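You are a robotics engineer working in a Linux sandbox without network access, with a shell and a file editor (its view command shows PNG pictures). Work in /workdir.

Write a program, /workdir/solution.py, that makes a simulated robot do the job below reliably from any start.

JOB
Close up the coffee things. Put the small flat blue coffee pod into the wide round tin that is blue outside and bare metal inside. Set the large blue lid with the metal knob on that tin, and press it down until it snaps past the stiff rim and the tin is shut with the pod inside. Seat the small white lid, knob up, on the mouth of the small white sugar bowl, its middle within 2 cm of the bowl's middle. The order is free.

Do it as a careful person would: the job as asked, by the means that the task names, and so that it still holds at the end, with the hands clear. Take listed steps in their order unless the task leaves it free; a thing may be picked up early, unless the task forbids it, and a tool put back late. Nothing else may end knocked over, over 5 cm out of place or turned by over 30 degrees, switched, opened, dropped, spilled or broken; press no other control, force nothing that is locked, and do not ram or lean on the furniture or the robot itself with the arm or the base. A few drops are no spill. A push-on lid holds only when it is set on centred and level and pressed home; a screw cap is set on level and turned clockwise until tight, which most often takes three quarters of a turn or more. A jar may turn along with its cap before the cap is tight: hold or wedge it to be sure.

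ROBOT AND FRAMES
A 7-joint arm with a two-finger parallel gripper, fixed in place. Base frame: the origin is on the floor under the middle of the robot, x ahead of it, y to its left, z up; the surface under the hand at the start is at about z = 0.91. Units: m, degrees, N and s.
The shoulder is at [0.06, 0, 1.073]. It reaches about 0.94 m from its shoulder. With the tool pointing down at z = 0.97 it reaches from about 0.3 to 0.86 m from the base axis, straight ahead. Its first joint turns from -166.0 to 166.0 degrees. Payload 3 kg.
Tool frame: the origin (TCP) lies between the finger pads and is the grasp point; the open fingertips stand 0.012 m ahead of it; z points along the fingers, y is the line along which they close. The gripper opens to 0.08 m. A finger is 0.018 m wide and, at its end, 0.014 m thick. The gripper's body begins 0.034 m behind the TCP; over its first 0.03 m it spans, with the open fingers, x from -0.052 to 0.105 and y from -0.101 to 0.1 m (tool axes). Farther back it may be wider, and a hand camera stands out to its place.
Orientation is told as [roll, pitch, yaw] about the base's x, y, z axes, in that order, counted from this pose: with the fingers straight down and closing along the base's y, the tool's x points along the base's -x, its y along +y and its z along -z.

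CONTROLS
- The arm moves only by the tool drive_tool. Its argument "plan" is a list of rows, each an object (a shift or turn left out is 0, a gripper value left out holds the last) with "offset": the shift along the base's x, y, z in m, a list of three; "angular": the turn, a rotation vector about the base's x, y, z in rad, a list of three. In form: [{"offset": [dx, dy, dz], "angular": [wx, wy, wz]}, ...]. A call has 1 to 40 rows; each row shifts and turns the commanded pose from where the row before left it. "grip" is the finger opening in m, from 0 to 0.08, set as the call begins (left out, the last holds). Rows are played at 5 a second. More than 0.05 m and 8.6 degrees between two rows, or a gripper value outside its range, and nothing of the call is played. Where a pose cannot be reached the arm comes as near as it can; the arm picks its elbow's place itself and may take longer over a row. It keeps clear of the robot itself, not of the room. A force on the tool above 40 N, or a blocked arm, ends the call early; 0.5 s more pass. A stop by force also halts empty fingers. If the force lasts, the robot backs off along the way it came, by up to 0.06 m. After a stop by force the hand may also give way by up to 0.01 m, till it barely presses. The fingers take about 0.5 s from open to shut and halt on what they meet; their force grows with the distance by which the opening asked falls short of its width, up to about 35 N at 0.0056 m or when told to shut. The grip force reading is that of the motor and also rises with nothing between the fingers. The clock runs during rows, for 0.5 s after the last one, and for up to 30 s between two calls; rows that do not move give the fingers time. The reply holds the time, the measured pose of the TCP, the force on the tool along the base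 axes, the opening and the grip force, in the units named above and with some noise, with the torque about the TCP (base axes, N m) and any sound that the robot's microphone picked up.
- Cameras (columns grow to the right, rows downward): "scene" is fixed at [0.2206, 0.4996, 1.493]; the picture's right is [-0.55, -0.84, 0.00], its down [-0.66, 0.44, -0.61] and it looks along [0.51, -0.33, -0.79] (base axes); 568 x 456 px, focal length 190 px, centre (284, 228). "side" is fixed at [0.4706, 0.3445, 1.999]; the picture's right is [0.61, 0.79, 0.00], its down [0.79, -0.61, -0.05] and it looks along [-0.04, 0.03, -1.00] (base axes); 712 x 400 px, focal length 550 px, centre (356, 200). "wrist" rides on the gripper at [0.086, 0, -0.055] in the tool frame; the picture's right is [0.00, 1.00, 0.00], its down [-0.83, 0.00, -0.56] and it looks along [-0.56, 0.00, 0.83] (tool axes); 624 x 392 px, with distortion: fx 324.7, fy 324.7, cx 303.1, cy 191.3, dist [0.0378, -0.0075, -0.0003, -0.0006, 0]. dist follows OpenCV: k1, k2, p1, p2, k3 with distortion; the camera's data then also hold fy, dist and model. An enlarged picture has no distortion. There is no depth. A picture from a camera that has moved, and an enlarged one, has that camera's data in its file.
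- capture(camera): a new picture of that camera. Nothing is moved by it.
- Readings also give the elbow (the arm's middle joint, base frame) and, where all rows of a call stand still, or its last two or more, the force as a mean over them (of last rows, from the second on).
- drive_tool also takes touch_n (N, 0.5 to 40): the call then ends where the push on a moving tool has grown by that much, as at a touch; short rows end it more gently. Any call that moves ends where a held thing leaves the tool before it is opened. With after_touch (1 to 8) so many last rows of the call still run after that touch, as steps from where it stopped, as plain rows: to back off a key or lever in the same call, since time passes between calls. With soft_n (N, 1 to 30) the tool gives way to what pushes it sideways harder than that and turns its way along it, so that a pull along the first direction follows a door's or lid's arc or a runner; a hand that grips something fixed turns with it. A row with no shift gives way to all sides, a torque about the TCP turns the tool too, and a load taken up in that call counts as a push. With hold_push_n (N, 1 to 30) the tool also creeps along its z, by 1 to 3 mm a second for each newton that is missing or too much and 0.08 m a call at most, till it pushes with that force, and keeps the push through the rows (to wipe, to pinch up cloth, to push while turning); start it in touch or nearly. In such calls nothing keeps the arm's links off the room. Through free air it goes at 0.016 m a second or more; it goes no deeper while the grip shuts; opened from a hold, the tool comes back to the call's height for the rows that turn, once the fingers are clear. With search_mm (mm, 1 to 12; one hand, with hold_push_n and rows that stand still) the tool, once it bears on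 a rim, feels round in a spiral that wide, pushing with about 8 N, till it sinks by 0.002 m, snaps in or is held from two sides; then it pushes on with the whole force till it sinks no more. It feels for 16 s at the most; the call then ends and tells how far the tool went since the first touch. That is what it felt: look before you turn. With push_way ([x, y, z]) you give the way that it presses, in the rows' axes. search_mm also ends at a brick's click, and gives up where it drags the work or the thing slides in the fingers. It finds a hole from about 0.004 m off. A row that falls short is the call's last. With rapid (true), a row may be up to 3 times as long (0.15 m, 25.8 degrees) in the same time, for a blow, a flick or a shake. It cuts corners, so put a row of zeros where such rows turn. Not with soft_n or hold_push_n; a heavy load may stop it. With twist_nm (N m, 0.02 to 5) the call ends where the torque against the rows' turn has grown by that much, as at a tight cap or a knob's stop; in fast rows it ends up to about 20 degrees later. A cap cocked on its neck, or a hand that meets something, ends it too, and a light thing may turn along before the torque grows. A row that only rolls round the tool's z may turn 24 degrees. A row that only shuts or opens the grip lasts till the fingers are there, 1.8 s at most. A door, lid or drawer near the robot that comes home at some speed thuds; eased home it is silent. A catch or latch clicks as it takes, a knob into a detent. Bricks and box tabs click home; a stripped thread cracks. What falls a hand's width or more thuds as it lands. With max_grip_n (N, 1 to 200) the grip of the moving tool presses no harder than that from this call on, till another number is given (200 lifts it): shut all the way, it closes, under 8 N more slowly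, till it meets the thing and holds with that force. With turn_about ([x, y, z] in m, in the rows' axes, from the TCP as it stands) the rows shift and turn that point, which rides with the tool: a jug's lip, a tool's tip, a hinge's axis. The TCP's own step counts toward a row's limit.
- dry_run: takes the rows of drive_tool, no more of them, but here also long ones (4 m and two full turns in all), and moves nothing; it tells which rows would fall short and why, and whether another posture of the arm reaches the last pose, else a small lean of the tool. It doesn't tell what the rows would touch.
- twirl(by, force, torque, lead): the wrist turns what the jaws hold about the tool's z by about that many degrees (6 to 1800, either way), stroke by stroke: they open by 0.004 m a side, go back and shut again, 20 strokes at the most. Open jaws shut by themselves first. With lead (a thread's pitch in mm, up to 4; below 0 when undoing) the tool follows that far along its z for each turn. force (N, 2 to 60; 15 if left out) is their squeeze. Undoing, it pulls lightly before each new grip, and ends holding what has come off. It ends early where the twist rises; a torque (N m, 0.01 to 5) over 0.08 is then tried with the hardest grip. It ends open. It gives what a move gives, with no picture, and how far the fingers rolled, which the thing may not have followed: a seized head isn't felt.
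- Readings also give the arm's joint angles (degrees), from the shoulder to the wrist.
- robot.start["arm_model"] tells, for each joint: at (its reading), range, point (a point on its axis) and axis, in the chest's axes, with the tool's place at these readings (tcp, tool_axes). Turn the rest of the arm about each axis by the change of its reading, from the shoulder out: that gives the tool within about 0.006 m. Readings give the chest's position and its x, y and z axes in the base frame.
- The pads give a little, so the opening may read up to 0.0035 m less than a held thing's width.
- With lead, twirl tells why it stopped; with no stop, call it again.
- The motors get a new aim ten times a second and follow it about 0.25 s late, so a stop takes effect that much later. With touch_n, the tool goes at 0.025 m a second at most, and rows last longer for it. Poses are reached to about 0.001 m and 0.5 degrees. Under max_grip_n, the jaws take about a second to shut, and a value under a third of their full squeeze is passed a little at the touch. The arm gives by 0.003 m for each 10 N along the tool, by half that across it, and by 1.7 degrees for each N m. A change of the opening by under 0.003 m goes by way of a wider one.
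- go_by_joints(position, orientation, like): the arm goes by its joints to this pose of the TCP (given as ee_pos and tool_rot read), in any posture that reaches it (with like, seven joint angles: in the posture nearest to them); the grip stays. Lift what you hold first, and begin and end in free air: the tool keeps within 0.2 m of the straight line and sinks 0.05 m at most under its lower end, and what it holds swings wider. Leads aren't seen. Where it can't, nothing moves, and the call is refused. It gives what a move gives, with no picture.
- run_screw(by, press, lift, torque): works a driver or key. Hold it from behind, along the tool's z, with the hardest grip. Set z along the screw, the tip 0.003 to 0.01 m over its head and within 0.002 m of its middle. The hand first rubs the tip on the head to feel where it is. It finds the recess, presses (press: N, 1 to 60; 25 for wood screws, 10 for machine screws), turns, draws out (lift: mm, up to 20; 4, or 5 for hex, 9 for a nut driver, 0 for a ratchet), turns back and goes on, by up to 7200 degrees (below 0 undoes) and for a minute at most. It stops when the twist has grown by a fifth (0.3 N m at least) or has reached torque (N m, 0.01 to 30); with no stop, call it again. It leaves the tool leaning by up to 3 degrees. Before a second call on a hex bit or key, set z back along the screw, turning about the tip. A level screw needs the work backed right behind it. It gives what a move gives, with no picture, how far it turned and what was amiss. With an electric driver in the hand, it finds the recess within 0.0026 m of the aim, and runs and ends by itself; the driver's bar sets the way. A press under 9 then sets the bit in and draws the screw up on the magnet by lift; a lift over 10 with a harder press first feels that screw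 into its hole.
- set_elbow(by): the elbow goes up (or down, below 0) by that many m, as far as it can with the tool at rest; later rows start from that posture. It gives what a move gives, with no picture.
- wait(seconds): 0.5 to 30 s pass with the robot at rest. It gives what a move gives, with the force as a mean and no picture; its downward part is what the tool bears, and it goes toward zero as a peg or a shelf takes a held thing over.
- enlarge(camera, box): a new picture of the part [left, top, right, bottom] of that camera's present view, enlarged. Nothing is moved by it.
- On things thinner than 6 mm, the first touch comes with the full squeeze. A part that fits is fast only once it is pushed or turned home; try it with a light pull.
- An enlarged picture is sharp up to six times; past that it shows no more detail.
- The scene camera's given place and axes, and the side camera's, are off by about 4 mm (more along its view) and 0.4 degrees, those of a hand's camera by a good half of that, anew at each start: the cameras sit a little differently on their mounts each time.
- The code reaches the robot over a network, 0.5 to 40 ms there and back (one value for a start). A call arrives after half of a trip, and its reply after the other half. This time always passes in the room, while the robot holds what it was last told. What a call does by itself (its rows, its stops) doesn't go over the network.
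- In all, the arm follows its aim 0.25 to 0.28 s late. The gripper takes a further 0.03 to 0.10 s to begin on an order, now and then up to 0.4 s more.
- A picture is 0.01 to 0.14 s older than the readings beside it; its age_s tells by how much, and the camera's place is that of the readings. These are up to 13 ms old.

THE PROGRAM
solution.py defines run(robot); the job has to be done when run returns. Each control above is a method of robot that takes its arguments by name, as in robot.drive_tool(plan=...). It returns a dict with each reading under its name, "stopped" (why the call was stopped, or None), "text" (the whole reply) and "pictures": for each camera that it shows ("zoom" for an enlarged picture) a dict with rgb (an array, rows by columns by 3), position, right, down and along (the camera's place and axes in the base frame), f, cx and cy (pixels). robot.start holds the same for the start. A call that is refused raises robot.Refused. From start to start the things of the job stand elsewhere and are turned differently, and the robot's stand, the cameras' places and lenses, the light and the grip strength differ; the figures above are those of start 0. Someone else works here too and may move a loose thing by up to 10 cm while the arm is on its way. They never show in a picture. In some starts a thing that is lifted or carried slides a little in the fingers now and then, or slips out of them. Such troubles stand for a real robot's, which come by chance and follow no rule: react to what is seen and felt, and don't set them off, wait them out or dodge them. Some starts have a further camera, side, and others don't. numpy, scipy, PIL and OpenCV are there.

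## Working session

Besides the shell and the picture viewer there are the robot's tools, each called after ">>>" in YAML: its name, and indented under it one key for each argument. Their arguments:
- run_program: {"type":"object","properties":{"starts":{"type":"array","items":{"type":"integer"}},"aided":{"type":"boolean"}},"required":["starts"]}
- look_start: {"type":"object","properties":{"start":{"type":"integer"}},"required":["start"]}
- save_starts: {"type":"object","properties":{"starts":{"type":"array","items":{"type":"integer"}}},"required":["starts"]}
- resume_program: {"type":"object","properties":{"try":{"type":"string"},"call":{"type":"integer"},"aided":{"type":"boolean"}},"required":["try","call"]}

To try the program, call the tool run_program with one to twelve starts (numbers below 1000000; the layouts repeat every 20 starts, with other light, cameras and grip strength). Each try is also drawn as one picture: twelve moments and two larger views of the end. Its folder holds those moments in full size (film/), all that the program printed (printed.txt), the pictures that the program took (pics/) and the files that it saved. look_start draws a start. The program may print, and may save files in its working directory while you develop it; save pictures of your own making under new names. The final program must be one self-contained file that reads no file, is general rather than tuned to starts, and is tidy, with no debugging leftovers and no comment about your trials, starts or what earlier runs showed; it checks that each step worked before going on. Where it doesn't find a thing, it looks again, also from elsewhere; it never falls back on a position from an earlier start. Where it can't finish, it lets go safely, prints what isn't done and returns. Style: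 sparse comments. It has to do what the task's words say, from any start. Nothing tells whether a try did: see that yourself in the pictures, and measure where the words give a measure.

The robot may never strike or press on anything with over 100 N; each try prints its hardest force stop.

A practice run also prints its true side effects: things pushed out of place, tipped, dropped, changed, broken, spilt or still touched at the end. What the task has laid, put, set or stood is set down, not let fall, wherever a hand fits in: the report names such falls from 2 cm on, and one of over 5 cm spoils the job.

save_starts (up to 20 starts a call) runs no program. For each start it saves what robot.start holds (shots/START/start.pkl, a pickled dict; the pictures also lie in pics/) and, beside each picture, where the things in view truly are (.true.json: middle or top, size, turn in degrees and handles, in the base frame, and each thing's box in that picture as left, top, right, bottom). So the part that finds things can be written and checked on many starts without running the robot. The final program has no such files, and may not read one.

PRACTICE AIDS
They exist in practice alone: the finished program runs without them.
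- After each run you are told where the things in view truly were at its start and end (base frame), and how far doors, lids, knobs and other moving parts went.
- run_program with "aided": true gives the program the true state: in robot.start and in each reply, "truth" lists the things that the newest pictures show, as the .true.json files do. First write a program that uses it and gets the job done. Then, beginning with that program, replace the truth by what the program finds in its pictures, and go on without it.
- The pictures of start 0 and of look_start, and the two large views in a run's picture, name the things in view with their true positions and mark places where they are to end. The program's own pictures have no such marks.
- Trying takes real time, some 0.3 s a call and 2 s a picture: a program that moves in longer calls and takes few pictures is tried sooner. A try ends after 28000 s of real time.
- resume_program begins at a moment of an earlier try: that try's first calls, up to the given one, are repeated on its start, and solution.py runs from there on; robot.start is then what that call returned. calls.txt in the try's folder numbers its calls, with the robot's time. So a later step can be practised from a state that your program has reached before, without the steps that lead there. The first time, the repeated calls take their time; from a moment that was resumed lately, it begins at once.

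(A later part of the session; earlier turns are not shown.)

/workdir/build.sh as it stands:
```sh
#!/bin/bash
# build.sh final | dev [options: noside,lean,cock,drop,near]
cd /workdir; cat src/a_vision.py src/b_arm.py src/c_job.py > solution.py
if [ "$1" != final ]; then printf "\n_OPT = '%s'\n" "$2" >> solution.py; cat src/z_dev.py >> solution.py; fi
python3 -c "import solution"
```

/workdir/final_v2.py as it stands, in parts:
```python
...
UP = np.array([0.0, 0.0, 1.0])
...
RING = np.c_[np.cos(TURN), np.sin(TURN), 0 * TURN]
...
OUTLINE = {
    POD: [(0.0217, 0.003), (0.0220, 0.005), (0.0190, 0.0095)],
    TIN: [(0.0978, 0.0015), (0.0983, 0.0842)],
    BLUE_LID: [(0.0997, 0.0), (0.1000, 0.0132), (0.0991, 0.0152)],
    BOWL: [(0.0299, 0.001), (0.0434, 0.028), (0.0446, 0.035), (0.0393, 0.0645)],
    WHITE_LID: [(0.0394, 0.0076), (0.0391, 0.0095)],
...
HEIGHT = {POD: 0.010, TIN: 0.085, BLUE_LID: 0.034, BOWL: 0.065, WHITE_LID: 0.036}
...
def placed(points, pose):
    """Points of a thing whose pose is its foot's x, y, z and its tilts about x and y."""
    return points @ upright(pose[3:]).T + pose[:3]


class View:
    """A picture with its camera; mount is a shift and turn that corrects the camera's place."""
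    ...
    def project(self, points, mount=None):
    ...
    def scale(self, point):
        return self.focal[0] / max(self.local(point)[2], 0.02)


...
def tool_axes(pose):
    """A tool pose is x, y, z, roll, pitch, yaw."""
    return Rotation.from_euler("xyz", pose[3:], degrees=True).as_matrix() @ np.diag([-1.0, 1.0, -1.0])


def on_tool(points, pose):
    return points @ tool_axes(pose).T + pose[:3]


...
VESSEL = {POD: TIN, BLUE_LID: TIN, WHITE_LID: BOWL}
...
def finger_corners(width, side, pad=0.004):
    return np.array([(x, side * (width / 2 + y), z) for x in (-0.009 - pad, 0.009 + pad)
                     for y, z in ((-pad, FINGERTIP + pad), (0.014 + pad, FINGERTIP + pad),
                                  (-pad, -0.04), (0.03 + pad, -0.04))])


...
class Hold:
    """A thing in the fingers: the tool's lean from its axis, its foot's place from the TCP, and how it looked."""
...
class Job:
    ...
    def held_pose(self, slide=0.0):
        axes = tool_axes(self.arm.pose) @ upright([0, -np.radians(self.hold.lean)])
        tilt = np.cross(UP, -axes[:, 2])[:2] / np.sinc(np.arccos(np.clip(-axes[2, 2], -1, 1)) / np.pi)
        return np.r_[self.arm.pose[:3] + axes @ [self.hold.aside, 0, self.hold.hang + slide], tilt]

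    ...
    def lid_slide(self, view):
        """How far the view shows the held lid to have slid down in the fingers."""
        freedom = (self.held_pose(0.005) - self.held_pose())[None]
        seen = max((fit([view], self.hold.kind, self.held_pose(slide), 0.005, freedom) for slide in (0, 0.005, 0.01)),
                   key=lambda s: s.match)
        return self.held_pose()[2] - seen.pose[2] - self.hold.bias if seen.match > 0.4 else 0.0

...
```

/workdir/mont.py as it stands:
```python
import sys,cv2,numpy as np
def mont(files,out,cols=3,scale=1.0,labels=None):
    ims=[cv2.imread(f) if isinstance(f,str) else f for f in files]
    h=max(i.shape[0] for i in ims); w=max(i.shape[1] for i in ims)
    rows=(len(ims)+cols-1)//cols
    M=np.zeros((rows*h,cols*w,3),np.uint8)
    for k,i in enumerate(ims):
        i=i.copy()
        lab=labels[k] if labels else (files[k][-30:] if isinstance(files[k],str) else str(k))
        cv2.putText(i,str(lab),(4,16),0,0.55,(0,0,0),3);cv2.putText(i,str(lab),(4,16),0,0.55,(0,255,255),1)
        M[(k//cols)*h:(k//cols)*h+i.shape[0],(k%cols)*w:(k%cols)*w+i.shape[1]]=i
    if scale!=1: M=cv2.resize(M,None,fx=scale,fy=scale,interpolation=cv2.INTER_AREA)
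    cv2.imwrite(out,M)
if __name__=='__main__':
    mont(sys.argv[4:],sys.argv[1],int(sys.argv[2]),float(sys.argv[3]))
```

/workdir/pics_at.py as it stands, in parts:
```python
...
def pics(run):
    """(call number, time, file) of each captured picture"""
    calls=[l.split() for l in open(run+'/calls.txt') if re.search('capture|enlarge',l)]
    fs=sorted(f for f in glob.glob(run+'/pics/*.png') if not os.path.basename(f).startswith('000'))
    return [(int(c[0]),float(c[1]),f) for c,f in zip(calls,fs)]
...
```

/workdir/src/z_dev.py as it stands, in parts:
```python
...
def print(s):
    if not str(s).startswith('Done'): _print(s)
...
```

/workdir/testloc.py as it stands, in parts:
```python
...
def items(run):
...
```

View /workdir/m.png

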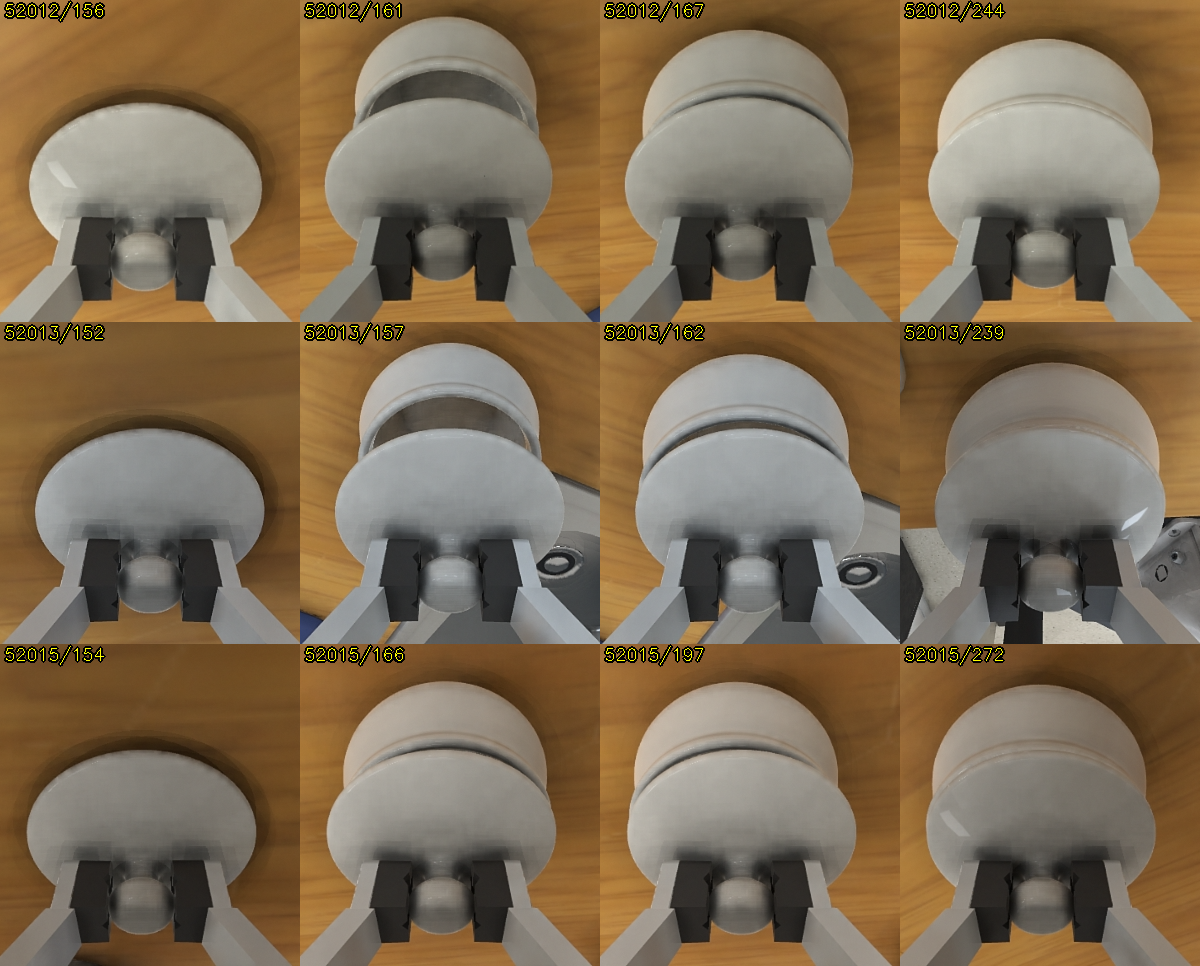

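```bash
cd /workdir && diff -r src_v1 src | grep -c '^[<>]'; ./build.sh dev
```

```text
738
```

>>> run_program:
  starts: [52004,52012,52013,52015]
  aided: true

```text
start 52004: the program ran to its end; ended at 123 s after 130 calls; force stops 0; side effects: none; picture: runs/037_start52004/film.png
truly, at the start (base frame, m): decaf pod middle [0.192, 0.328, 0.915], turned 46.0 degrees; biscuit tin middle [0.332, 0.577, 0.952], turned 131.0 degrees; sugar bowl lid middle [0.514, 0.162, 0.928], turned -65.0 degrees; sugar bowl middle [0.356, 0.331, 0.942], turned -18.0 degrees; lid middle [0.608, 0.368, 0.927], turned -135.0 degrees
truly, at the end (base frame, m): decaf pod middle [0.287, 0.608, 0.919], turned 33.0 degrees; biscuit tin middle [0.332, 0.58, 0.952], turned 131.0 degrees; sugar bowl lid middle [0.356, 0.332, 0.986], turned -37.0 degrees; sugar bowl middle [0.356, 0.331, 0.942], turned -18.0 degrees; lid middle [0.332, 0.58, 0.997], turned -106.0 degrees
truly, parts that move: tap lever turns from 0 (shut) to 40 (open) degrees: -0 at the start, -0 to -0 on the way, -0 at the end; tap spout turns from 0 (shut) to 60 (open) degrees: 0 at the start, 0 to 0 on the way, 0 at the end

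start 52012: the program ran to its end; ended at 153 s after 160 calls; force stops 0; side effects: none; picture: runs/037_start52012/film.png
truly, at the start (base frame, m): decaf pod middle [0.425, 0.392, 0.915], turned -17.0 degrees; biscuit tin middle [0.424, 0.674, 0.952], turned 31.0 degrees; sugar bowl lid middle [0.44, 0.202, 0.928], turned -117.0 degrees; sugar bowl middle [0.304, 0.304, 0.942], turned 4.0 degrees
truly, at the end (base frame, m): decaf pod middle [0.387, 0.701, 0.919], turned -62.0 degrees; biscuit tin middle [0.423, 0.674, 0.952], turned 31.0 degrees; sugar bowl lid middle [0.304, 0.304, 0.986], turned -100.0 degrees; sugar bowl middle [0.304, 0.304, 0.942], turned 4.0 degrees; lid middle [0.423, 0.674, 0.998], turned -108.0 degrees
truly, parts that move: tap spout turns from 0 (shut) to 60 (open) degrees: 0 at the start, 0 to 0 on the way, 0 at the end; tap lever turns from 0 (shut) to 40 (open) degrees: -0 at the start, -0 to -0 on the way, -0 at the end; spray bottle trigger turns from 0 (shut) to 20 (open) degrees: -0 at the start, -0 to -0 on the way, -0 at the end
Setback: the pod has slid in the fingers

start 52013: the program ran to its end; ended at 166 s after 176 calls; force stops 0; side effects: none; picture: runs/037_start52013/film.png
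truly, at the start (base frame, m): decaf pod middle [0.247, 0.346, 0.915], turned 161.0 degrees; biscuit tin middle [0.426, 0.612, 0.952], turned -43.0 degrees; sugar bowl lid middle [0.394, 0.322, 0.928], turned 17.0 degrees; sugar bowl middle [0.173, 0.431, 0.942], turned -103.0 degrees; lid middle [0.607, 0.296, 0.927], turned -135.0 degrees
truly, at the end (base frame, m): decaf pod middle [0.385, 0.642, 0.919], turned 120.0 degrees; biscuit tin middle [0.426, 0.612, 0.952], turned -43.0 degrees; sugar bowl lid middle [0.262, 0.445, 0.986], turned 38.0 degrees; sugar bowl middle [0.262, 0.444, 0.942], turned -105.0 degrees; lid middle [0.426, 0.612, 0.998], turned -106.0 degrees
truly, parts that move: tap spout turns from 0 (shut) to 60 (open) degrees: 0 at the start, 0 to 0 on the way, 0 at the end; tap lever turns from 0 (shut) to 40 (open) degrees: -0 at the start, -0 to -0 on the way, -0 at the end
Setback: the bowl has been moved
Setback: the pod lay badly and is put down for a better grip

start 52015: the program ran to its end; ended at 131 s after 137 calls; force stops 0; side effects: none; picture: runs/037_start52015/film.png
truly, at the start (base frame, m): decaf pod middle [0.368, 0.145, 0.915], turned -25.0 degrees; biscuit tin middle [0.816, 0.153, 0.952], turned 121.0 degrees; sugar bowl lid middle [0.452, -0.02, 0.928], turned 141.0 degrees; sugar bowl middle [0.576, -0.067, 0.942], turned -99.0 degrees; sponge middle [0.66, -0.39, 0.926]
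truly, at the end (base frame, m): decaf pod middle [0.813, 0.201, 0.919], turned -58.0 degrees; biscuit tin middle [0.817, 0.152, 0.952], turned 121.0 degrees; sugar bowl lid middle [0.576, -0.068, 0.986], turned 137.0 degrees; sugar bowl middle [0.576, -0.067, 0.942], turned -99.0 degrees; lid middle [0.817, 0.152, 0.998], turned -158.0 degrees; sponge middle [0.66, -0.39, 0.926]; spray bottle middle [1.06, -0.15, 1.161], turned -90.0 degrees
truly, parts that move: spray bottle trigger turns from 0 (shut) to 20 (open) degrees: -0 at the start, -0 to -0 on the way, -0 at the end; tap lever turns from 0 (shut) to 40 (open) degrees: -0 at the start, -0 to -0 on the way, -0 at the end
```

```bash
cd /workdir && diff final_v1.py final_v2.py | grep -c '^[<>]'; for s in 52004 52012 52013 52015; do echo == $s; grep -E "calibrate" runs/037_start$s/log.txt | cut -c1-150;  tac runs/037_start$s/log.txt | awk '{print} /locate\[.bowl/{exit}' | tac | grep -E "locate|lid_slide|press" | cut -c1-150; done; tac runs/037_start52015/log.txt | awk '{print} /locate\[.white/{exit}' | tac | cut -c1-150
```

```text
15
== 52004
* t27.1 calibrate[] -> True [1.7,2.1,-1.4,2.0,2.1,2.5] 0.9094
* t95.8 locate['bowl'] -> [0.3551,0.3316,0.9094,0.0,0.0] err[-0.9,0.6,-0.1] tilt 0.0/0
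* t97.8 locate['white lid'] -> [0.5129,0.1628,0.9094,0.0,0.0] err[-1.1,0.8,-0.6] tilt 0.0/0
* t107.0 lid_slide[] -> -0.0014 white lid err[-1.4,0.3,0.8] tilt 0.2/0
* t111.3 lid_slide[] -> 0.0033 white lid err[-0.8,-0.5,-4.3] tilt 0.1/0
* t116.0 lid_slide[] -> 0.0032 white lid err[-1.2,-0.8,-4.2] tilt 0.0/0
* t121.3 press['white lid'] -> 0.001 
== 52012
* t29.1 calibrate[] -> True [-0.2,1.0,1.0,-2.0,5.0,1.8] 0.9101
* t123.5 locate['bowl'] -> [0.3045,0.3039,0.9101,0.0,0.0] err[0.5,-0.1,0.6] tilt 0.0/0
* t125.5 locate['white lid'] -> [0.4403,0.2025,0.9101,0.0,0.0] err[0.3,0.5,0.1] tilt 0.0/0
* t135.2 lid_slide[] -> -0.0002 white lid err[0.4,0.2,0.3] tilt 0.0/0
* t139.1 lid_slide[] -> 0.0019 white lid err[0.0,-0.0,0.2] tilt 0.2/0
* t145.2 lid_slide[] -> 0.0036 white lid err[0.5,0.1,-1.3] tilt 0.1/0
* t150.6 press['white lid'] -> -0.0001 
== 52013
* t28.6 calibrate[] -> True [1.9,2.0,1.5,2.6,3.6,1.4] 0.9098
* t137.4 locate['bowl'] -> [0.261,0.4444,0.9098,0.0,0.0] err[-1.0,0.4,0.3] tilt 0.0/0
* t139.3 locate['white lid'] -> [0.3932,0.3222,0.9098,0.0,0.0] err[-0.8,0.2,-0.2] tilt 0.0/0
* t148.3 lid_slide[] -> -0.0005 white lid err[0.3,-0.1,0.3] tilt 0.3/0
* t152.4 lid_slide[] -> 0.0021 white lid err[-0.6,-0.4,-2.6] tilt 0.4/1
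* t159.3 lid_slide[] -> 0.0031 white lid err[-0.5,-0.4,-3.2] tilt 0.1/0
* t164.5 press['white lid'] -> 0.0008 
== 52015
* t27.8 calibrate[] -> True [-0.2,2.0,1.6,2.0,-1.9,-2.0] 0.9096
* t100.3 locate['bowl'] -> [0.5763,-0.0672,0.9096,0.0,0.0] err[0.3,-0.2,0.1] tilt 0.0/0
* t101.8 locate['white lid'] -> [0.4525,-0.0203,0.9096,0.0,0.0] err[0.5,-0.3,-0.4] tilt 0.0/0
* t112.6 lid_slide[] -> -0.0002 white lid err[0.5,-0.2,-0.2] tilt 0.3/0
* t116.3 lid_slide[] -> 0.0015 white lid err[-0.1,-0.5,-2.0] tilt 0.1/0
* t123.8 lid_slide[] -> 0.0012 white lid err[0.2,-0.3,-1.5] tilt 0.1/0
* t129.0 press['white lid'] -> 0.0008 
* t101.8 locate['white lid'] -> [0.4525,-0.0203,0.9096,0.0,0.0] err[0.5,-0.3,-0.4] tilt 0.0/0
  105 drive n4 {'grip': 0.04} t103.2 [0.451,-0.0201,1.0129] [0.1,0.1,-2.2] F-0.5 g0.0398 J[25,-26,-28,151,-14,53,11] 
  106 capture 
* t103.2 confirm['white lid'] -> None 
  107 drive n14 {'touch_n': 5} t106.6 [0.4541,-0.0202,0.9449] [0.2,0.1,-2.7] F-0.3 g0.0398 J[26,-16,-30,155,-12,40,9] 
  108 drive n1  t107.3 [0.4529,-0.0206,0.9452] [0.2,0.1,-2.7] F-0.2 g0.0398 J[26,-16,-30,155,-13,40,9] 
  109 drive n1  t108.0 [0.4525,-0.0197,0.9461] [0.2,0.1,-2.8] F0.3 g0.0398 J[26,-17,-30,155,-13,40,9] 
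  110 enlarge 
  111 enlarge 
  112 capture 
* t108.0 confirm['white lid'] -> None 
  113 drive n6 {'touch_n': 3.0} t109.8 [0.4518,-0.0208,0.9426] [-0.3,-0.2,-2.8] F-0.7 g0.0398 J[25,-16,-30,156,-13,39,10] 
  114 drive n1  t110.6 [0.4517,-0.0207,0.9416] [-0.3,-0.2,-2.8] F0.1 g0.0398 J[25,-16,-30,156,-13,39,10] 
  115 drive n1  t111.3 [0.4528,-0.0202,0.9414] [-0.3,-0.2,-2.7] F0.5 g0.0398 J[25,-16,-30,156,-13,39,10] 
  116 drive n3 {'grip': 0.0} t112.6 [0.4528,-0.0202,0.9413] [-0.2,-0.2,-2.2] F-0.01 g0.0189 J[25,-16,-30,156,-13,39,9] 
  117 capture 
* t112.6 lid_slide[] -> -0.0002 white lid err[0.5,-0.2,-0.2] tilt 0.3/0
  118 drive n3  t113.8 [0.4525,-0.0197,0.9616] [-0.3,-0.2,-2.3] F-1.2 g0.0189 J[25,-19,-29,155,-14,43,10] 
* t113.8 pick['white lid'] -> None 
  120 drive n10  t116.3 [0.5763,-0.0676,1.0282] [0.1,0.0,-6.6] F-1.1 g0.0189 J[27,-2,-34,128,-1,54,0] 
  121 capture 
* t116.3 confirm['bowl'] -> None 
  122 capture 
* t116.3 lid_slide[] -> 0.0015 white lid err[-0.1,-0.5,-2.0] tilt 0.1/0
  123 drive n3 {'touch_n': 4} t117.5 [0.577,-0.0662,1.016] [0.1,0.0,-6.6] F-0.7 g0.0189 J[27,-1,-34,128,-1,53,0] 
  124 drive n1  t118.2 [0.5759,-0.067,1.0172] [0.1,-0.1,-6.6] F-0.8 g0.0189 J[27,-1,-34,128,-1,53,0] 
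  125 drive n1  t119.0 [0.576,-0.067,1.0171] [0.1,0.0,-6.6] F-0.7 g0.0189 J[27,-1,-34,128,-1,53,0] 
  126 drive n1  t119.7 [0.5776,-0.0674,1.0169] [0.1,0.0,-6.6] F-0.9 g0.0189 J[27,-1,-34,128,-1,53,0] 
  127 drive n1  t120.4 [0.5776,-0.0673,1.017] [0.1,0.0,-6.6] F-1.1 g0.0189 J[27,-1,-34,128,-1,53,0] 
  128 drive n1  t121.1 [0.5765,-0.067,1.0165] [0.1,-0.1,-6.6] F-0.8 g0.0189 J[27,-1,-34,128,-1,53,0] 
  129 drive n16 {'touch_n': 4} t123.8 [0.5765,-0.0684,0.9994] [0.1,-0.1,-6.6] F0.2 g0.0189 J[27,0,-34,129,0,50,-1] {'stopped in row 11': "the force on
  130 capture 
* t123.8 lid_slide[] -> 0.0012 white lid err[0.2,-0.3,-1.5] tilt 0.1/0
* t123.8 lower_lid[] -> None 
  131 drive n3 {'grip': 0.04} t125.2 [0.5765,-0.0684,0.9994] [0.1,-0.1,-6.6] F-0.11 g0.0397 J[27,0,-34,129,0,50,-1] 
* t125.2 let_go['white lid'] -> None [([0.576,-0.068,0.986],0),([0.576,-0.067,0.942],0)]
  132 drive n1  t125.9 [0.5757,-0.0674,1.0095] [0.1,-0.1,-6.6] F0.0 g0.0397 J[27,-1,-34,129,0,52,-1] 
  133 drive n12 {'touch_n': 3} t128.1 [0.5775,-0.0692,0.9961] [0.1,-0.1,-6.6] F0.5 g0.0397 J[26,1,-34,129,1,50,-2] {'stopped in row 8': "the force on 
  134 drive n2  t129.0 [0.5771,-0.0687,1.0084] [0.1,-0.1,-6.6] F-0.4 g0.0397 J[26,0,-34,129,0,52,-1] 
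* t129.0 press['white lid'] -> 0.0008 
  136 drive n6 {'grip': 0.08} t130.7 [0.625,-0.0714,1.124] [-0.3,25.1,-6.8] F-0.5 g0.08 J[19,23,-33,81,9,104,-8] 
  137 capture 
* t130.7 check_lid['white lid'] -> None [([0.576,-0.068,0.986],0),([0.576,-0.067,0.942],0)]
* t130.7 cover_bowl[] -> None 
* cpu 2.2
```

```bash
cd /workdir && cat pics_at.py; ls runs | sed 's/_start.*//' | uniq -c | tail -22 | tr '\n' ' '; cat > slide_eval.py <<'E'
import sys,glob,re,json,pickle,numpy as np
from PIL import Image
from pics_at import pics
def load(f):
    d=json.load(open(f[:-4]+'.json')); d['rgb']=np.array(Image.open(f).convert('RGB')); return d
cases=[]
for run in sorted(glob.glob('runs/02[0-9]_*')+glob.glob('runs/03*')):
    try: L=open(run+'/log.txt').read().split('\n')
    except Exception: continue
    P={n:f for n,t,f in pics(run) if 'wrist' in f}
    mount=None; loc={}; pose=None; cap=None; hold=None; gripped=False
    for l in L:
        m=re.match(r'\s+(\d+) (drive|go_by).* t[\d.]+ (\[.*?\]) (\[.*?\]) F\S+ g([\d.e-]+)',l)
        if m:
            pose=eval(m[3])+eval(m[4]); w=float(m[5])
            if "'grip': 0.0}" in l: gripped=True
        m=re.match(r'\s+(\d+) capture',l)
        if m: cap=int(m[1])
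        m=re.search(r'calibrate\[\] -> True (\[.*?\])',l)
        if m: mount=np.array(eval(m[1]))/1e3
        m=re.search(r"locate\['(.*?)'\] -> (\[.*?\])",l)
        if m: loc[m[1]]=np.array(eval(m[2]))
        m=re.search(r"lid_slide\[\] -> (\S+) (\w+ lid) err(\[.*?\]) tilt (\S+)/(\S+)",l)
        if m and cap in P:
            e=dict(f=P[cap],pose=np.array(pose),w=w,est=float(m[1]),err=eval(m[3]),tilt=m[5])
            if gripped: hold=dict(e,thing=loc[m[2]],kind=m[2]); gripped=False; k=0
            elif hold and abs(hold['pose'][4])<2:
                cases.append(dict(run=run,hold=hold,now=e,mount=mount,kind=m[2],vessel=loc['tin' if m[2][0]=='b' else 'bowl']))
pickle.dump(cases,open('slide_cases.pkl','wb')); print(len(cases))
for kind in ('white lid','blue lid'):
    c=[x for x in cases if x['kind']==kind]
    est=np.array([x['now']['est']*1e3 for x in c]); true=np.array([x['now']['est']*1e3+x['now']['err'][2]-(x['hold']['est']*1e3+x['hold']['err'][2]) for x in c])
    print(kind,len(c),np.round(np.percentile(est-true,[0,2,10,50,90,98,100]),1),'true',np.round(np.percentile(true,[0,2,10,50,90,95,98,100]),1))
E
python3 slide_eval.py
```

```text
import sys,re,glob,os,json
import numpy as np
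from PIL import Image
def pics(run):
    """(call number, time, file) of each captured picture"""
    calls=[l.split() for l in open(run+'/calls.txt') if re.search('capture|enlarge',l)]
    fs=sorted(f for f in glob.glob(run+'/pics/*.png') if not os.path.basename(f).startswith('000'))
    return [(int(c[0]),float(c[1]),f) for c,f in zip(calls,fs)]
def load(f):
    d=json.load(open(f[:-4]+'.json')); d['rgb']=np.array(Image.open(f).convert('RGB')); return d
if __name__=='__main__':
    run=sys.argv[1]
    for n,t,f in pics(run):
        if len(sys.argv)<3 or any(abs(t-float(x))<0.16 for x in sys.argv[2:]): print(f)
      6 013       6 014       2 015      12 016       8 017       4 018       4 019       6 020       5 021       6 025       6 026       8 027      10 028       6 029      10 030      12 031      12 032      10 033      12 034      10 035      10 036       4 037 315
white lid 132 [-1.7 -0.7 -0.1  1.6  3.   3.8  4.6] true [-0.7 -0.5 -0.4  0.   1.7  2.1  2.8  3. ]
blue lid 183 [-4.9 -3.5 -2.6 -0.2  3.9  5.5  9.1] true [-0.6 -0.4 -0.3  0.4  3.3  3.5  3.8  4.9]
```

```bash
cd /workdir && cat > slide_try.py <<'E'
import pickle,copy,numpy as np,types,sys
from multiprocessing import Pool
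from final_v2 import *
from pics_at import load
cases=pickle.load(open('slide_cases.pkl','rb'))
def one(x):
    h,n,kind=x['hold'],x['now'],x['kind']
    aside,_,hang=(h['thing'][:3]-h['pose'][:3])@tool_axes(h['pose'])
    job=Job.__new__(Job); job.arm=types.SimpleNamespace(pose=n['pose']); job.hold=Hold(kind,0,aside,hang,None)
    fingers=[on_tool(finger_corners(n['w'],s),n['pose']) for s in (-1,1)]
    out={'true':n['est']*1e3+n['err'][2]-(h['est']*1e3+h['err'][2]),'old':n['est']*1e3,'low':job.held_pose()[2]-x['vessel'][2]-HEIGHT[VESSEL[kind]]}
    pn,pb=load(n['f']),load(h['f'])
    for name,pad in (('diff',None),('diff0',0.0),('diff2',0.002)):
        bulk=[] if pad is None else [placed(np.vstack([RING*(r+pad)+UP*z for r,z in OUTLINE[VESSEL[kind]]]),x['vessel'])]
        now=View(pn,x['mount'],fingers+bulk); before=View(dict(pn,rgb=pb['rgb']),x['mount'],fingers+bulk)
        out[name]=1e3*(job.lid_slide(now)-job.lid_slide(before))
    # template on the knob
    now=View(pn,x['mount']); before=View(dict(pn,rgb=pb['rgb']),x['mount'])
    top=placed(UP*(HEIGHT[kind]-0.006),job.held_pose())
    (u,v),scale=now.project(top).astype(int),now.scale(top)
    for name,sz in (('knob',(0.006,0.014,0.008)),):
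        wide,high,play=(int(scale*s) for s in sz)
        patch=before.rgb[v-high:v+high,u-wide:u+wide]; around=now.rgb[v-high-play:v+high+4,u-wide-3:u+wide+3]
        _,lk,_,(_,line)=cv2.minMaxLoc(cv2.matchTemplate(around,patch,cv2.TM_CCOEFF_NORMED))
        out[name]=1e3*(play-line)/(0.85*scale)
    return out
if __name__=='__main__':
    R=Pool(6).map(one,cases); pickle.dump(R,open('slide_R.pkl','wb'))
    for kind in ('white lid','blue lid'):
      for low in (0,1):
        r=[o for o,x in zip(R,cases) if x['kind']==kind and (o['low']<0.008)==low]
        print(kind,'low' if low else 'high',len(r))
        for k in r[0]:
            if k not in('true','low'): print('  ',k,np.round(np.percentile([o[k]-o['true'] for o in r],[0,2,10,50,90,98,100]),1),'slid:',[(round(o['true'],1),round(float(o[k]),1)) for o in r if o['true']>1.4][:6])
E
python3 slide_try.py
```

```text
white lid high 66
   old [-1.7 -1.2 -0.1  1.6  2.9  3.8  4.6] slid: [(1.9, 3.7), (2.9, 5.6), (1.7, 4.1), (1.9, 4.7), (3.0, 5.5), (2.8, 2.9)]
   diff [-1.7 -1.4 -0.5  0.7  3.   3.9  5.5] slid: [(1.9, 3.0), (2.9, 5.8), (1.7, 3.5), (1.9, 1.4), (3.0, 4.5), (2.8, 2.7)]
   diff0 [-3.7 -3.1 -1.6  0.2  1.1  3.4  3.9] slid: [(1.9, 2.8), (2.9, 1.9), (1.7, 1.4), (1.9, -1.4), (3.0, 3.1), (2.8, 2.8)]
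   diff2 [-2.6 -2.  -0.8  0.1  0.9  2.6  3. ] slid: [(1.9, 2.9), (2.9, 1.9), (1.7, 1.4), (1.9, 2.0), (3.0, 2.3), (2.8, 2.8)]
   knob [-0.9 -0.8 -0.5  0.1  0.5  0.7  0.8] slid: [(1.9, 2.7), (2.9, 2.7), (1.7, 2.0), (1.9, 1.7), (3.0, 2.9), (2.8, 2.3)]
white lid low 66
   old [-0.7 -0.6 -0.1  1.6  3.   3.6  4.1] slid: [(2.1, 3.7), (2.8, 5.9), (1.7, 4.4), (2.0, 1.5), (2.7, 5.7), (1.6, 3.4)]
   diff [-1.5 -1.2 -0.7  1.2  2.9  4.3  4.4] slid: [(2.1, 3.1), (2.8, 6.2), (1.7, 4.1), (2.0, 1.6), (2.7, 4.2), (1.6, 3.9)]
   diff0 [-2.9 -2.8 -1.7 -0.1  0.3  1.5  2.8] slid: [(2.1, -0.2), (2.8, 0.0), (1.7, 0.0), (2.0, 1.8), (2.7, 0.0), (1.6, 0.0)]
   diff2 [-2.8 -2.6 -1.7 -0.1  0.2  0.6  2.2] slid: [(2.1, 0.0), (2.8, 0.0), (1.7, 0.0), (2.0, 0.0), (2.7, 0.0), (1.6, 0.0)]
   knob [-1.  -0.8 -0.4 -0.   0.4  0.9  1. ] slid: [(2.1, 2.7), (2.8, 2.8), (1.7, 2.0), (2.0, 2.0), (2.7, 2.9), (1.6, 2.1)]
blue lid high 94
   old [-4.9 -3.6 -2.6 -0.1  3.7  6.6  9.1] slid: [(3.1, 6.8), (3.9, 0.0), (3.6, 0.0), (3.1, 0.0), (3.1, 0.0), (2.4, 0.0)]
   diff [-4.5 -4.2 -2.5 -0.1  3.4  5.6  8.9] slid: [(3.1, 6.7), (3.9, -0.2), (3.6, 0.6), (3.1, 0.6), (3.1, 0.4), (2.4, 0.5)]
   diff0 [-4.5 -4.2 -2.8 -0.1  3.2  5.6  8.9] slid: [(3.1, 6.7), (3.9, -0.2), (3.6, 0.6), (3.1, 0.6), (3.1, 0.4), (2.4, -0.5)]
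   diff2 [-4.5 -4.2 -3.  -0.1  3.2  5.6  8.9] slid: [(3.1, 6.7), (3.9, -0.2), (3.6, -0.3), (3.1, 0.6), (3.1, -0.8), (2.4, -0.5)]
   knob [-1.  -0.7 -0.6  0.   0.5  1.3  9.4] slid: [(3.1, 3.3), (3.9, 2.9), (3.6, 2.9), (3.1, 2.6), (3.1, 2.2), (2.4, 2.2)]
blue lid low 89
   old [-3.7 -3.1 -2.4 -0.2  3.9  4.9  5.1] slid: [(3.1, 0.0), (3.7, 0.0), (3.3, 0.0), (2.7, 0.0), (2.9, 0.0), (3.0, 0.0)]
   diff [-3.3 -3.2 -2.6 -0.2  4.   4.9  5.1] slid: [(3.1, -0.1), (3.7, 0.5), (3.3, 0.3), (2.7, 0.6), (2.9, 0.2), (3.0, 0.1)]
   diff0 [-4.1 -3.9 -2.8 -0.2  3.5  4.9  5.1] slid: [(3.1, -0.8), (3.7, -0.4), (3.3, -0.8), (2.7, -0.6), (2.9, -0.6), (3.0, -0.8)]
   diff2 [-4.4 -4.1 -3.2 -0.3  3.4  4.9  5.1] slid: [(3.1, -0.8), (3.7, -0.4), (3.3, -0.8), (2.7, -0.6), (2.9, -0.6), (3.0, -0.8)]
   knob [-0.8 -0.8 -0.6 -0.2  0.5  3.1  9.5] slid: [(3.1, 2.9), (3.7, 2.9), (3.3, 2.5), (2.7, 2.2), (2.9, 2.2), (3.0, 2.2)]
```

```bash
cd /workdir && cat > slide_try2.py <<'E'
import pickle,numpy as np,types,sys
from multiprocessing import Pool
from final_v2 import *
from pics_at import load
from mont import mont
cases=pickle.load(open('slide_cases.pkl','rb'))
V={'a':(0.006,0.006,0.014,0.008),'b':(0.006,0.009,0.014,0.008),'c':(0.006,0.012,0.014,0.008),'d':(0.0,0.012,0.009,0.008),'e':(0.006,0.008,0.011,0.008),'f':(0.003,0.008,0.012,0.008),'g':(0.01,0.008,0.014,0.008),'h':(0.01,0.008,0.018,0.008),'i':(0.0,0.008,0.012,0.008)}
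def one(x):
    h,n,kind=x['hold'],x['now'],x['kind']
    aside,_,hang=(h['thing'][:3]-h['pose'][:3])@tool_axes(h['pose'])
    job=Job.__new__(Job); job.arm=types.SimpleNamespace(pose=n['pose']); job.hold=Hold(kind,0,aside,hang,None)
    out={'true':n['est']*1e3+n['err'][2]-(h['est']*1e3+h['err'][2])}
    pn,pb=load(n['f']),load(h['f'])
    now=View(pn,x['mount']); before=View(dict(pn,rgb=pb['rgb']),x['mount'])
    for name,sz in V.items():
        top=placed(UP*(HEIGHT[kind]-sz[0]),job.held_pose())
        (u,v),scale=now.project(top).astype(int),now.scale(top)
        wide,high,play=(int(scale*s) for s in sz[1:])
        patch=before.rgb[v-high:v+high,u-wide:u+wide]; around=now.rgb[v-high-play:v+high+4,u-wide-4:u+wide+4]
        _,lk,_,(_,line)=cv2.minMaxLoc(cv2.matchTemplate(around,patch,cv2.TM_CCOEFF_NORMED))
        out[name]=(1e3*(play-line)/(0.85*scale),lk,v+high)
    return out
if __name__=='__main__':
    R=Pool(6).map(one,cases)
    for kind in ('white lid','blue lid'):
        r=[o for o,x in zip(R,cases) if x['kind']==kind]
        for k in V: print(kind,k,np.round(np.percentile([o[k][0]-o['true'] for o in r],[0,2,50,98,100]),1),np.round(np.percentile([o[k][1] for o in r],[0,5,50]),2),max(o[k][2] for o in r),[round(o[k][1],2) for o in r if abs(o[k][0]-o['true'])>1.6][:8])
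    bad=[x for o,x in zip(R,cases) if abs(o['a'][0]-o['true'])>1.6]
    mont([cv2.imread(x[q]['f'])[232:392,230:390] for x in bad for q in ('hold','now')],'m.png',6,1.3,['']*50)
E
python3 slide_try2.py
```

```text
white lid a [-1.  -0.8  0.   0.8  1. ] [0.3  0.44 0.82] 394 []
white lid b [-0.9 -0.7  0.1  1.1  1.4] [0.4  0.55 0.85] 394 []
white lid c [-0.8 -0.8  0.1  1.2  2.3] [0.56 0.65 0.9 ] 394 [0.59, 0.56]
white lid d [-2.1 -0.9  0.1  4.1  4.5] [0.49 0.55 0.86] 400 [0.68, 0.67, 0.53, 0.52, 0.79, 0.66, 0.67, 0.71]
white lid e [-1.  -0.8  0.1  1.2  2. ] [0.55 0.72 0.89] 383 [0.57]
white lid f [-1.3 -0.8  0.1  1.1  1.7] [0.26 0.42 0.8 ] 399 [0.7]
white lid g [-0.9 -0.7  0.1  0.9  1. ] [0.47 0.8  0.91] 378 []
white lid h [-0.8 -0.6  0.1  1.1  1.8] [0.41 0.54 0.84] 392 [0.45, 0.41]
white lid i [-0.8 -0.5  0.1  9.1  9.6] [0.11 0.22 0.75] 412 [0.22, 0.19, 0.11, 0.31, 0.21, 0.28, 0.39]
blue lid a [-1.  -0.8 -0.1  1.4  9.5] [0.38 0.59 0.9 ] 389 [0.38, 0.38, 0.39]
blue lid b [-1.  -0.8 -0.1  1.2  9.5] [0.36 0.63 0.9 ] 389 [0.36, 0.36, 0.37]
blue lid c [-1.  -0.8 -0.1  1.2  9.5] [0.36 0.66 0.9 ] 389 [0.36, 0.36, 0.37]
blue lid d [-1.4 -1.2 -0.1  1.2  9.3] [0.51 0.62 0.87] 395 [0.51, 0.51, 0.52]
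blue lid e [-1.  -0.8 -0.1  1.4  9.5] [0.39 0.58 0.89] 378 [0.39, 0.39, 0.4]
blue lid f [-1.1 -0.8 -0.1  1.2  9.3] [0.41 0.57 0.88] 394 [0.43, 0.41, 0.41]
blue lid g [-0.9 -0.7 -0.1  1.3  9.5] [0.38 0.6  0.9 ] 373 [0.38, 0.38, 0.41]
blue lid h [-0.9 -0.7 -0.1  1.5  9.5] [0.34 0.61 0.9 ] 388 [0.34, 0.34, 0.36]
blue lid i [-1.  -0.8 -0.1  1.2  9.6] [0.41 0.52 0.85] 407 [0.41, 0.41, 0.44]
```

View /workdir/m.png

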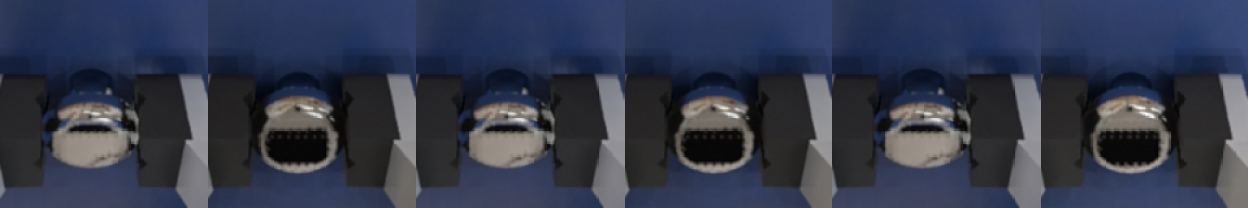

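```bash
cd /workdir && grep -h -A1 likeness runs/037_start52012/log.txt | head -3; sed -i "s/^V=.*/V={'g':(0.01,0.008,0.014,0.012),'j':(0.014,0.008,0.012,0.012),'k':(0.014,0.009,0.009,0.012),'l':(0.012,0.012,0.009,0.012),'m':(0.017,0.008,0.012,0.012),'n':(0.012,0.009,0.011,0.012)}/; /^    bad=/d; /^    mont(/d" slide_try2.py && python3 slide_try2.py
cat > pod_try.py <<'E'
import glob,json,numpy as np,cv2
from final_v2 import View
from pics_at import load
for run in sorted(glob.glob('runs/02[6-9]_*')+glob.glob('runs/03*')):
    fs=sorted(glob.glob(run+'/pics/*_wrist.png')); P=[json.load(open(f[:-4]+'.json')) for f in fs]
    for i,p in enumerate(P[:-1]):
        q=P[i+1]
        if p['position'][2]<0.9812 and abs(p['along'][2]-q['along'][2])<0.01 and q['position'][2]<1.11 and abs(p['along'][2]+0.83)<0.03:
            b=View(load(fs[i])); n=View(load(fs[i+1]))
            f=np.array(p['along']); f[2]=0; f/=np.linalg.norm(f); top=np.array(p['position'])+0.086*f; top[2]=0.92
            (u,v),scale=b.project(top).astype(int),b.scale(top); o=[]
            for sz in ((0.012,0.009,0.012),(0.009,0.011,0.012),(0.008,0.012,0.012)):
                wide,high,play=(int(scale*s) for s in sz)
                _,lk,_,(_,line)=cv2.minMaxLoc(cv2.matchTemplate(n.rgb[v-high-play:v+high+4,u-wide-6:u+wide+6],b.rgb[v-high:v+high,u-wide:u+wide],cv2.TM_CCOEFF_NORMED))
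                o.append((round(1e3*(play-line)/(0.85*float(scale)),1),round(lk,2)))
            if any(abs(s)>1.2 or l<0.6 for s,l in o): print(run[5:],o)
E
python3 pod_try.py
```

```text
* likeness 0.83 (6, 31) (45, 13)
* t52.6 pod_slide[] -> 0.0032 true 0.0027
--
white lid g [-0.9 -0.7  0.1  0.9  1. ] [0.47 0.8  0.91] 378 []
white lid j [-1.  -0.8  0.   0.9 14.5] [0.47 0.92 0.96] 357 [0.51, 0.47]
white lid k [-1.  -0.8  0.   0.7  1. ] [0.45 0.94 0.97] 347 []
white lid l [-1.  -0.8  0.1  0.7  1.3] [0.53 0.93 0.97] 353 []
white lid m [-1.  -0.7  0.   0.7 14.4] [0.42 0.92 0.97] 347 [0.42]
white lid n [-1.  -0.8  0.   0.7 14.6] [0.52 0.91 0.96] 360 [0.52]
blue lid g [-0.9 -0.7 -0.1  1.3 10.1] [0.39 0.6  0.9 ] 373 [0.39, 0.39, 0.41]
blue lid j [-0.9 -0.8 -0.   1.4  2.8] [0.58 0.65 0.88] 352 [0.63, 0.67, 0.7]
blue lid k [-0.9 -0.7 -0.1  1.2  1.9] [0.71 0.76 0.87] 342 [0.86, 0.86, 0.85]
blue lid l [-0.9 -0.7 -0.   1.3  2.1] [0.65 0.66 0.86] 349 [0.75, 0.78]
blue lid m [-0.9 -0.7 -0.   1.3  1.9] [0.66 0.73 0.86] 343 [0.84, 0.86, 0.87]
blue lid n [-0.9 -0.7 -0.1  1.3  3.3] [0.53 0.6  0.88] 356 [0.54, 0.53, 0.6]
027_start68 [(0.0, 0.44), (0.0, 0.53), (0.0, 0.58)]
028_start200 [(0.0, 0.49), (0.3, 0.37), (0.0, 0.36)]
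028_start206 [(5.9, 0.86), (5.9, 0.9), (5.9, 0.9)]
028_start207 [(7.3, 0.86), (7.3, 0.88), (7.3, 0.83)]
028_start208 [(0.0, 0.4), (0.0, 0.51), (0.0, 0.59)]
029_start200 [(0.0, 0.52), (1.7, 0.41), (2.1, 0.39)]
030_start216 [(11.8, -0.03), (11.1, 0.02), (9.4, 0.05)]
031_start31400 [(0.0, 0.59), (0.0, 0.58), (0.3, 0.51)]
031_start31401 [(0.0, 0.85), (0.0, 0.62), (0.0, 0.57)]
031_start31408 [(0.0, 0.25), (0.0, 0.45), (0.0, 0.56)]
032_start31415 [(2.5, 0.8), (2.5, 0.72), (2.5, 0.68)]
032_start31415 [(0.0, 0.7), (0.0, 0.55), (0.0, 0.52)]
032_start31416 [(9.1, 0.06), (7.7, 0.15), (0.0, 0.22)]
033_start2000 [(-0.3, 0.11), (0.0, 0.14), (0.0, 0.19)]
033_start2007 [(0.0, 0.51), (0.0, 0.49), (0.0, 0.48)]
033_start2008 [(0.0, 0.41), (0.0, 0.59), (0.0, 0.66)]
033_start2009 [(-0.7, 0.43), (-1.1, 0.48), (-1.1, 0.5)]
034_start2013 [(0.3, 0.51), (0.3, 0.47), (0.3, 0.45)]
034_start2015 [(0.0, 0.67), (0.0, 0.59), (0.0, 0.57)]
034_start2018 [(0.0, 0.72), (0.0, 0.61), (0.0, 0.59)]
035_start52000 [(0.3, 0.34), (0.3, 0.4), (0.3, 0.46)]
035_start52004 [(-1.4, 0.25), (-1.4, 0.34), (1.4, 0.39)]
035_start52006 [(0.0, 0.26), (0.3, 0.3), (0.0, 0.32)]
035_start52007 [(5.9, 0.84), (5.9, 0.84), (5.9, 0.78)]
035_start52008 [(0.0, 0.43), (0.0, 0.56), (0.0, 0.59)]
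035_start52009 [(2.4, 0.78), (2.4, 0.7), (2.8, 0.66)]
036_start52016 [(0.0, 0.18), (0.0, 0.31), (0.0, 0.37)]
036_start52018 [(0.0, 0.45), (0.0, 0.38), (0.0, 0.37)]
037_start52012 [(3.1, 0.84), (3.1, 0.83), (3.1, 0.79)]
```

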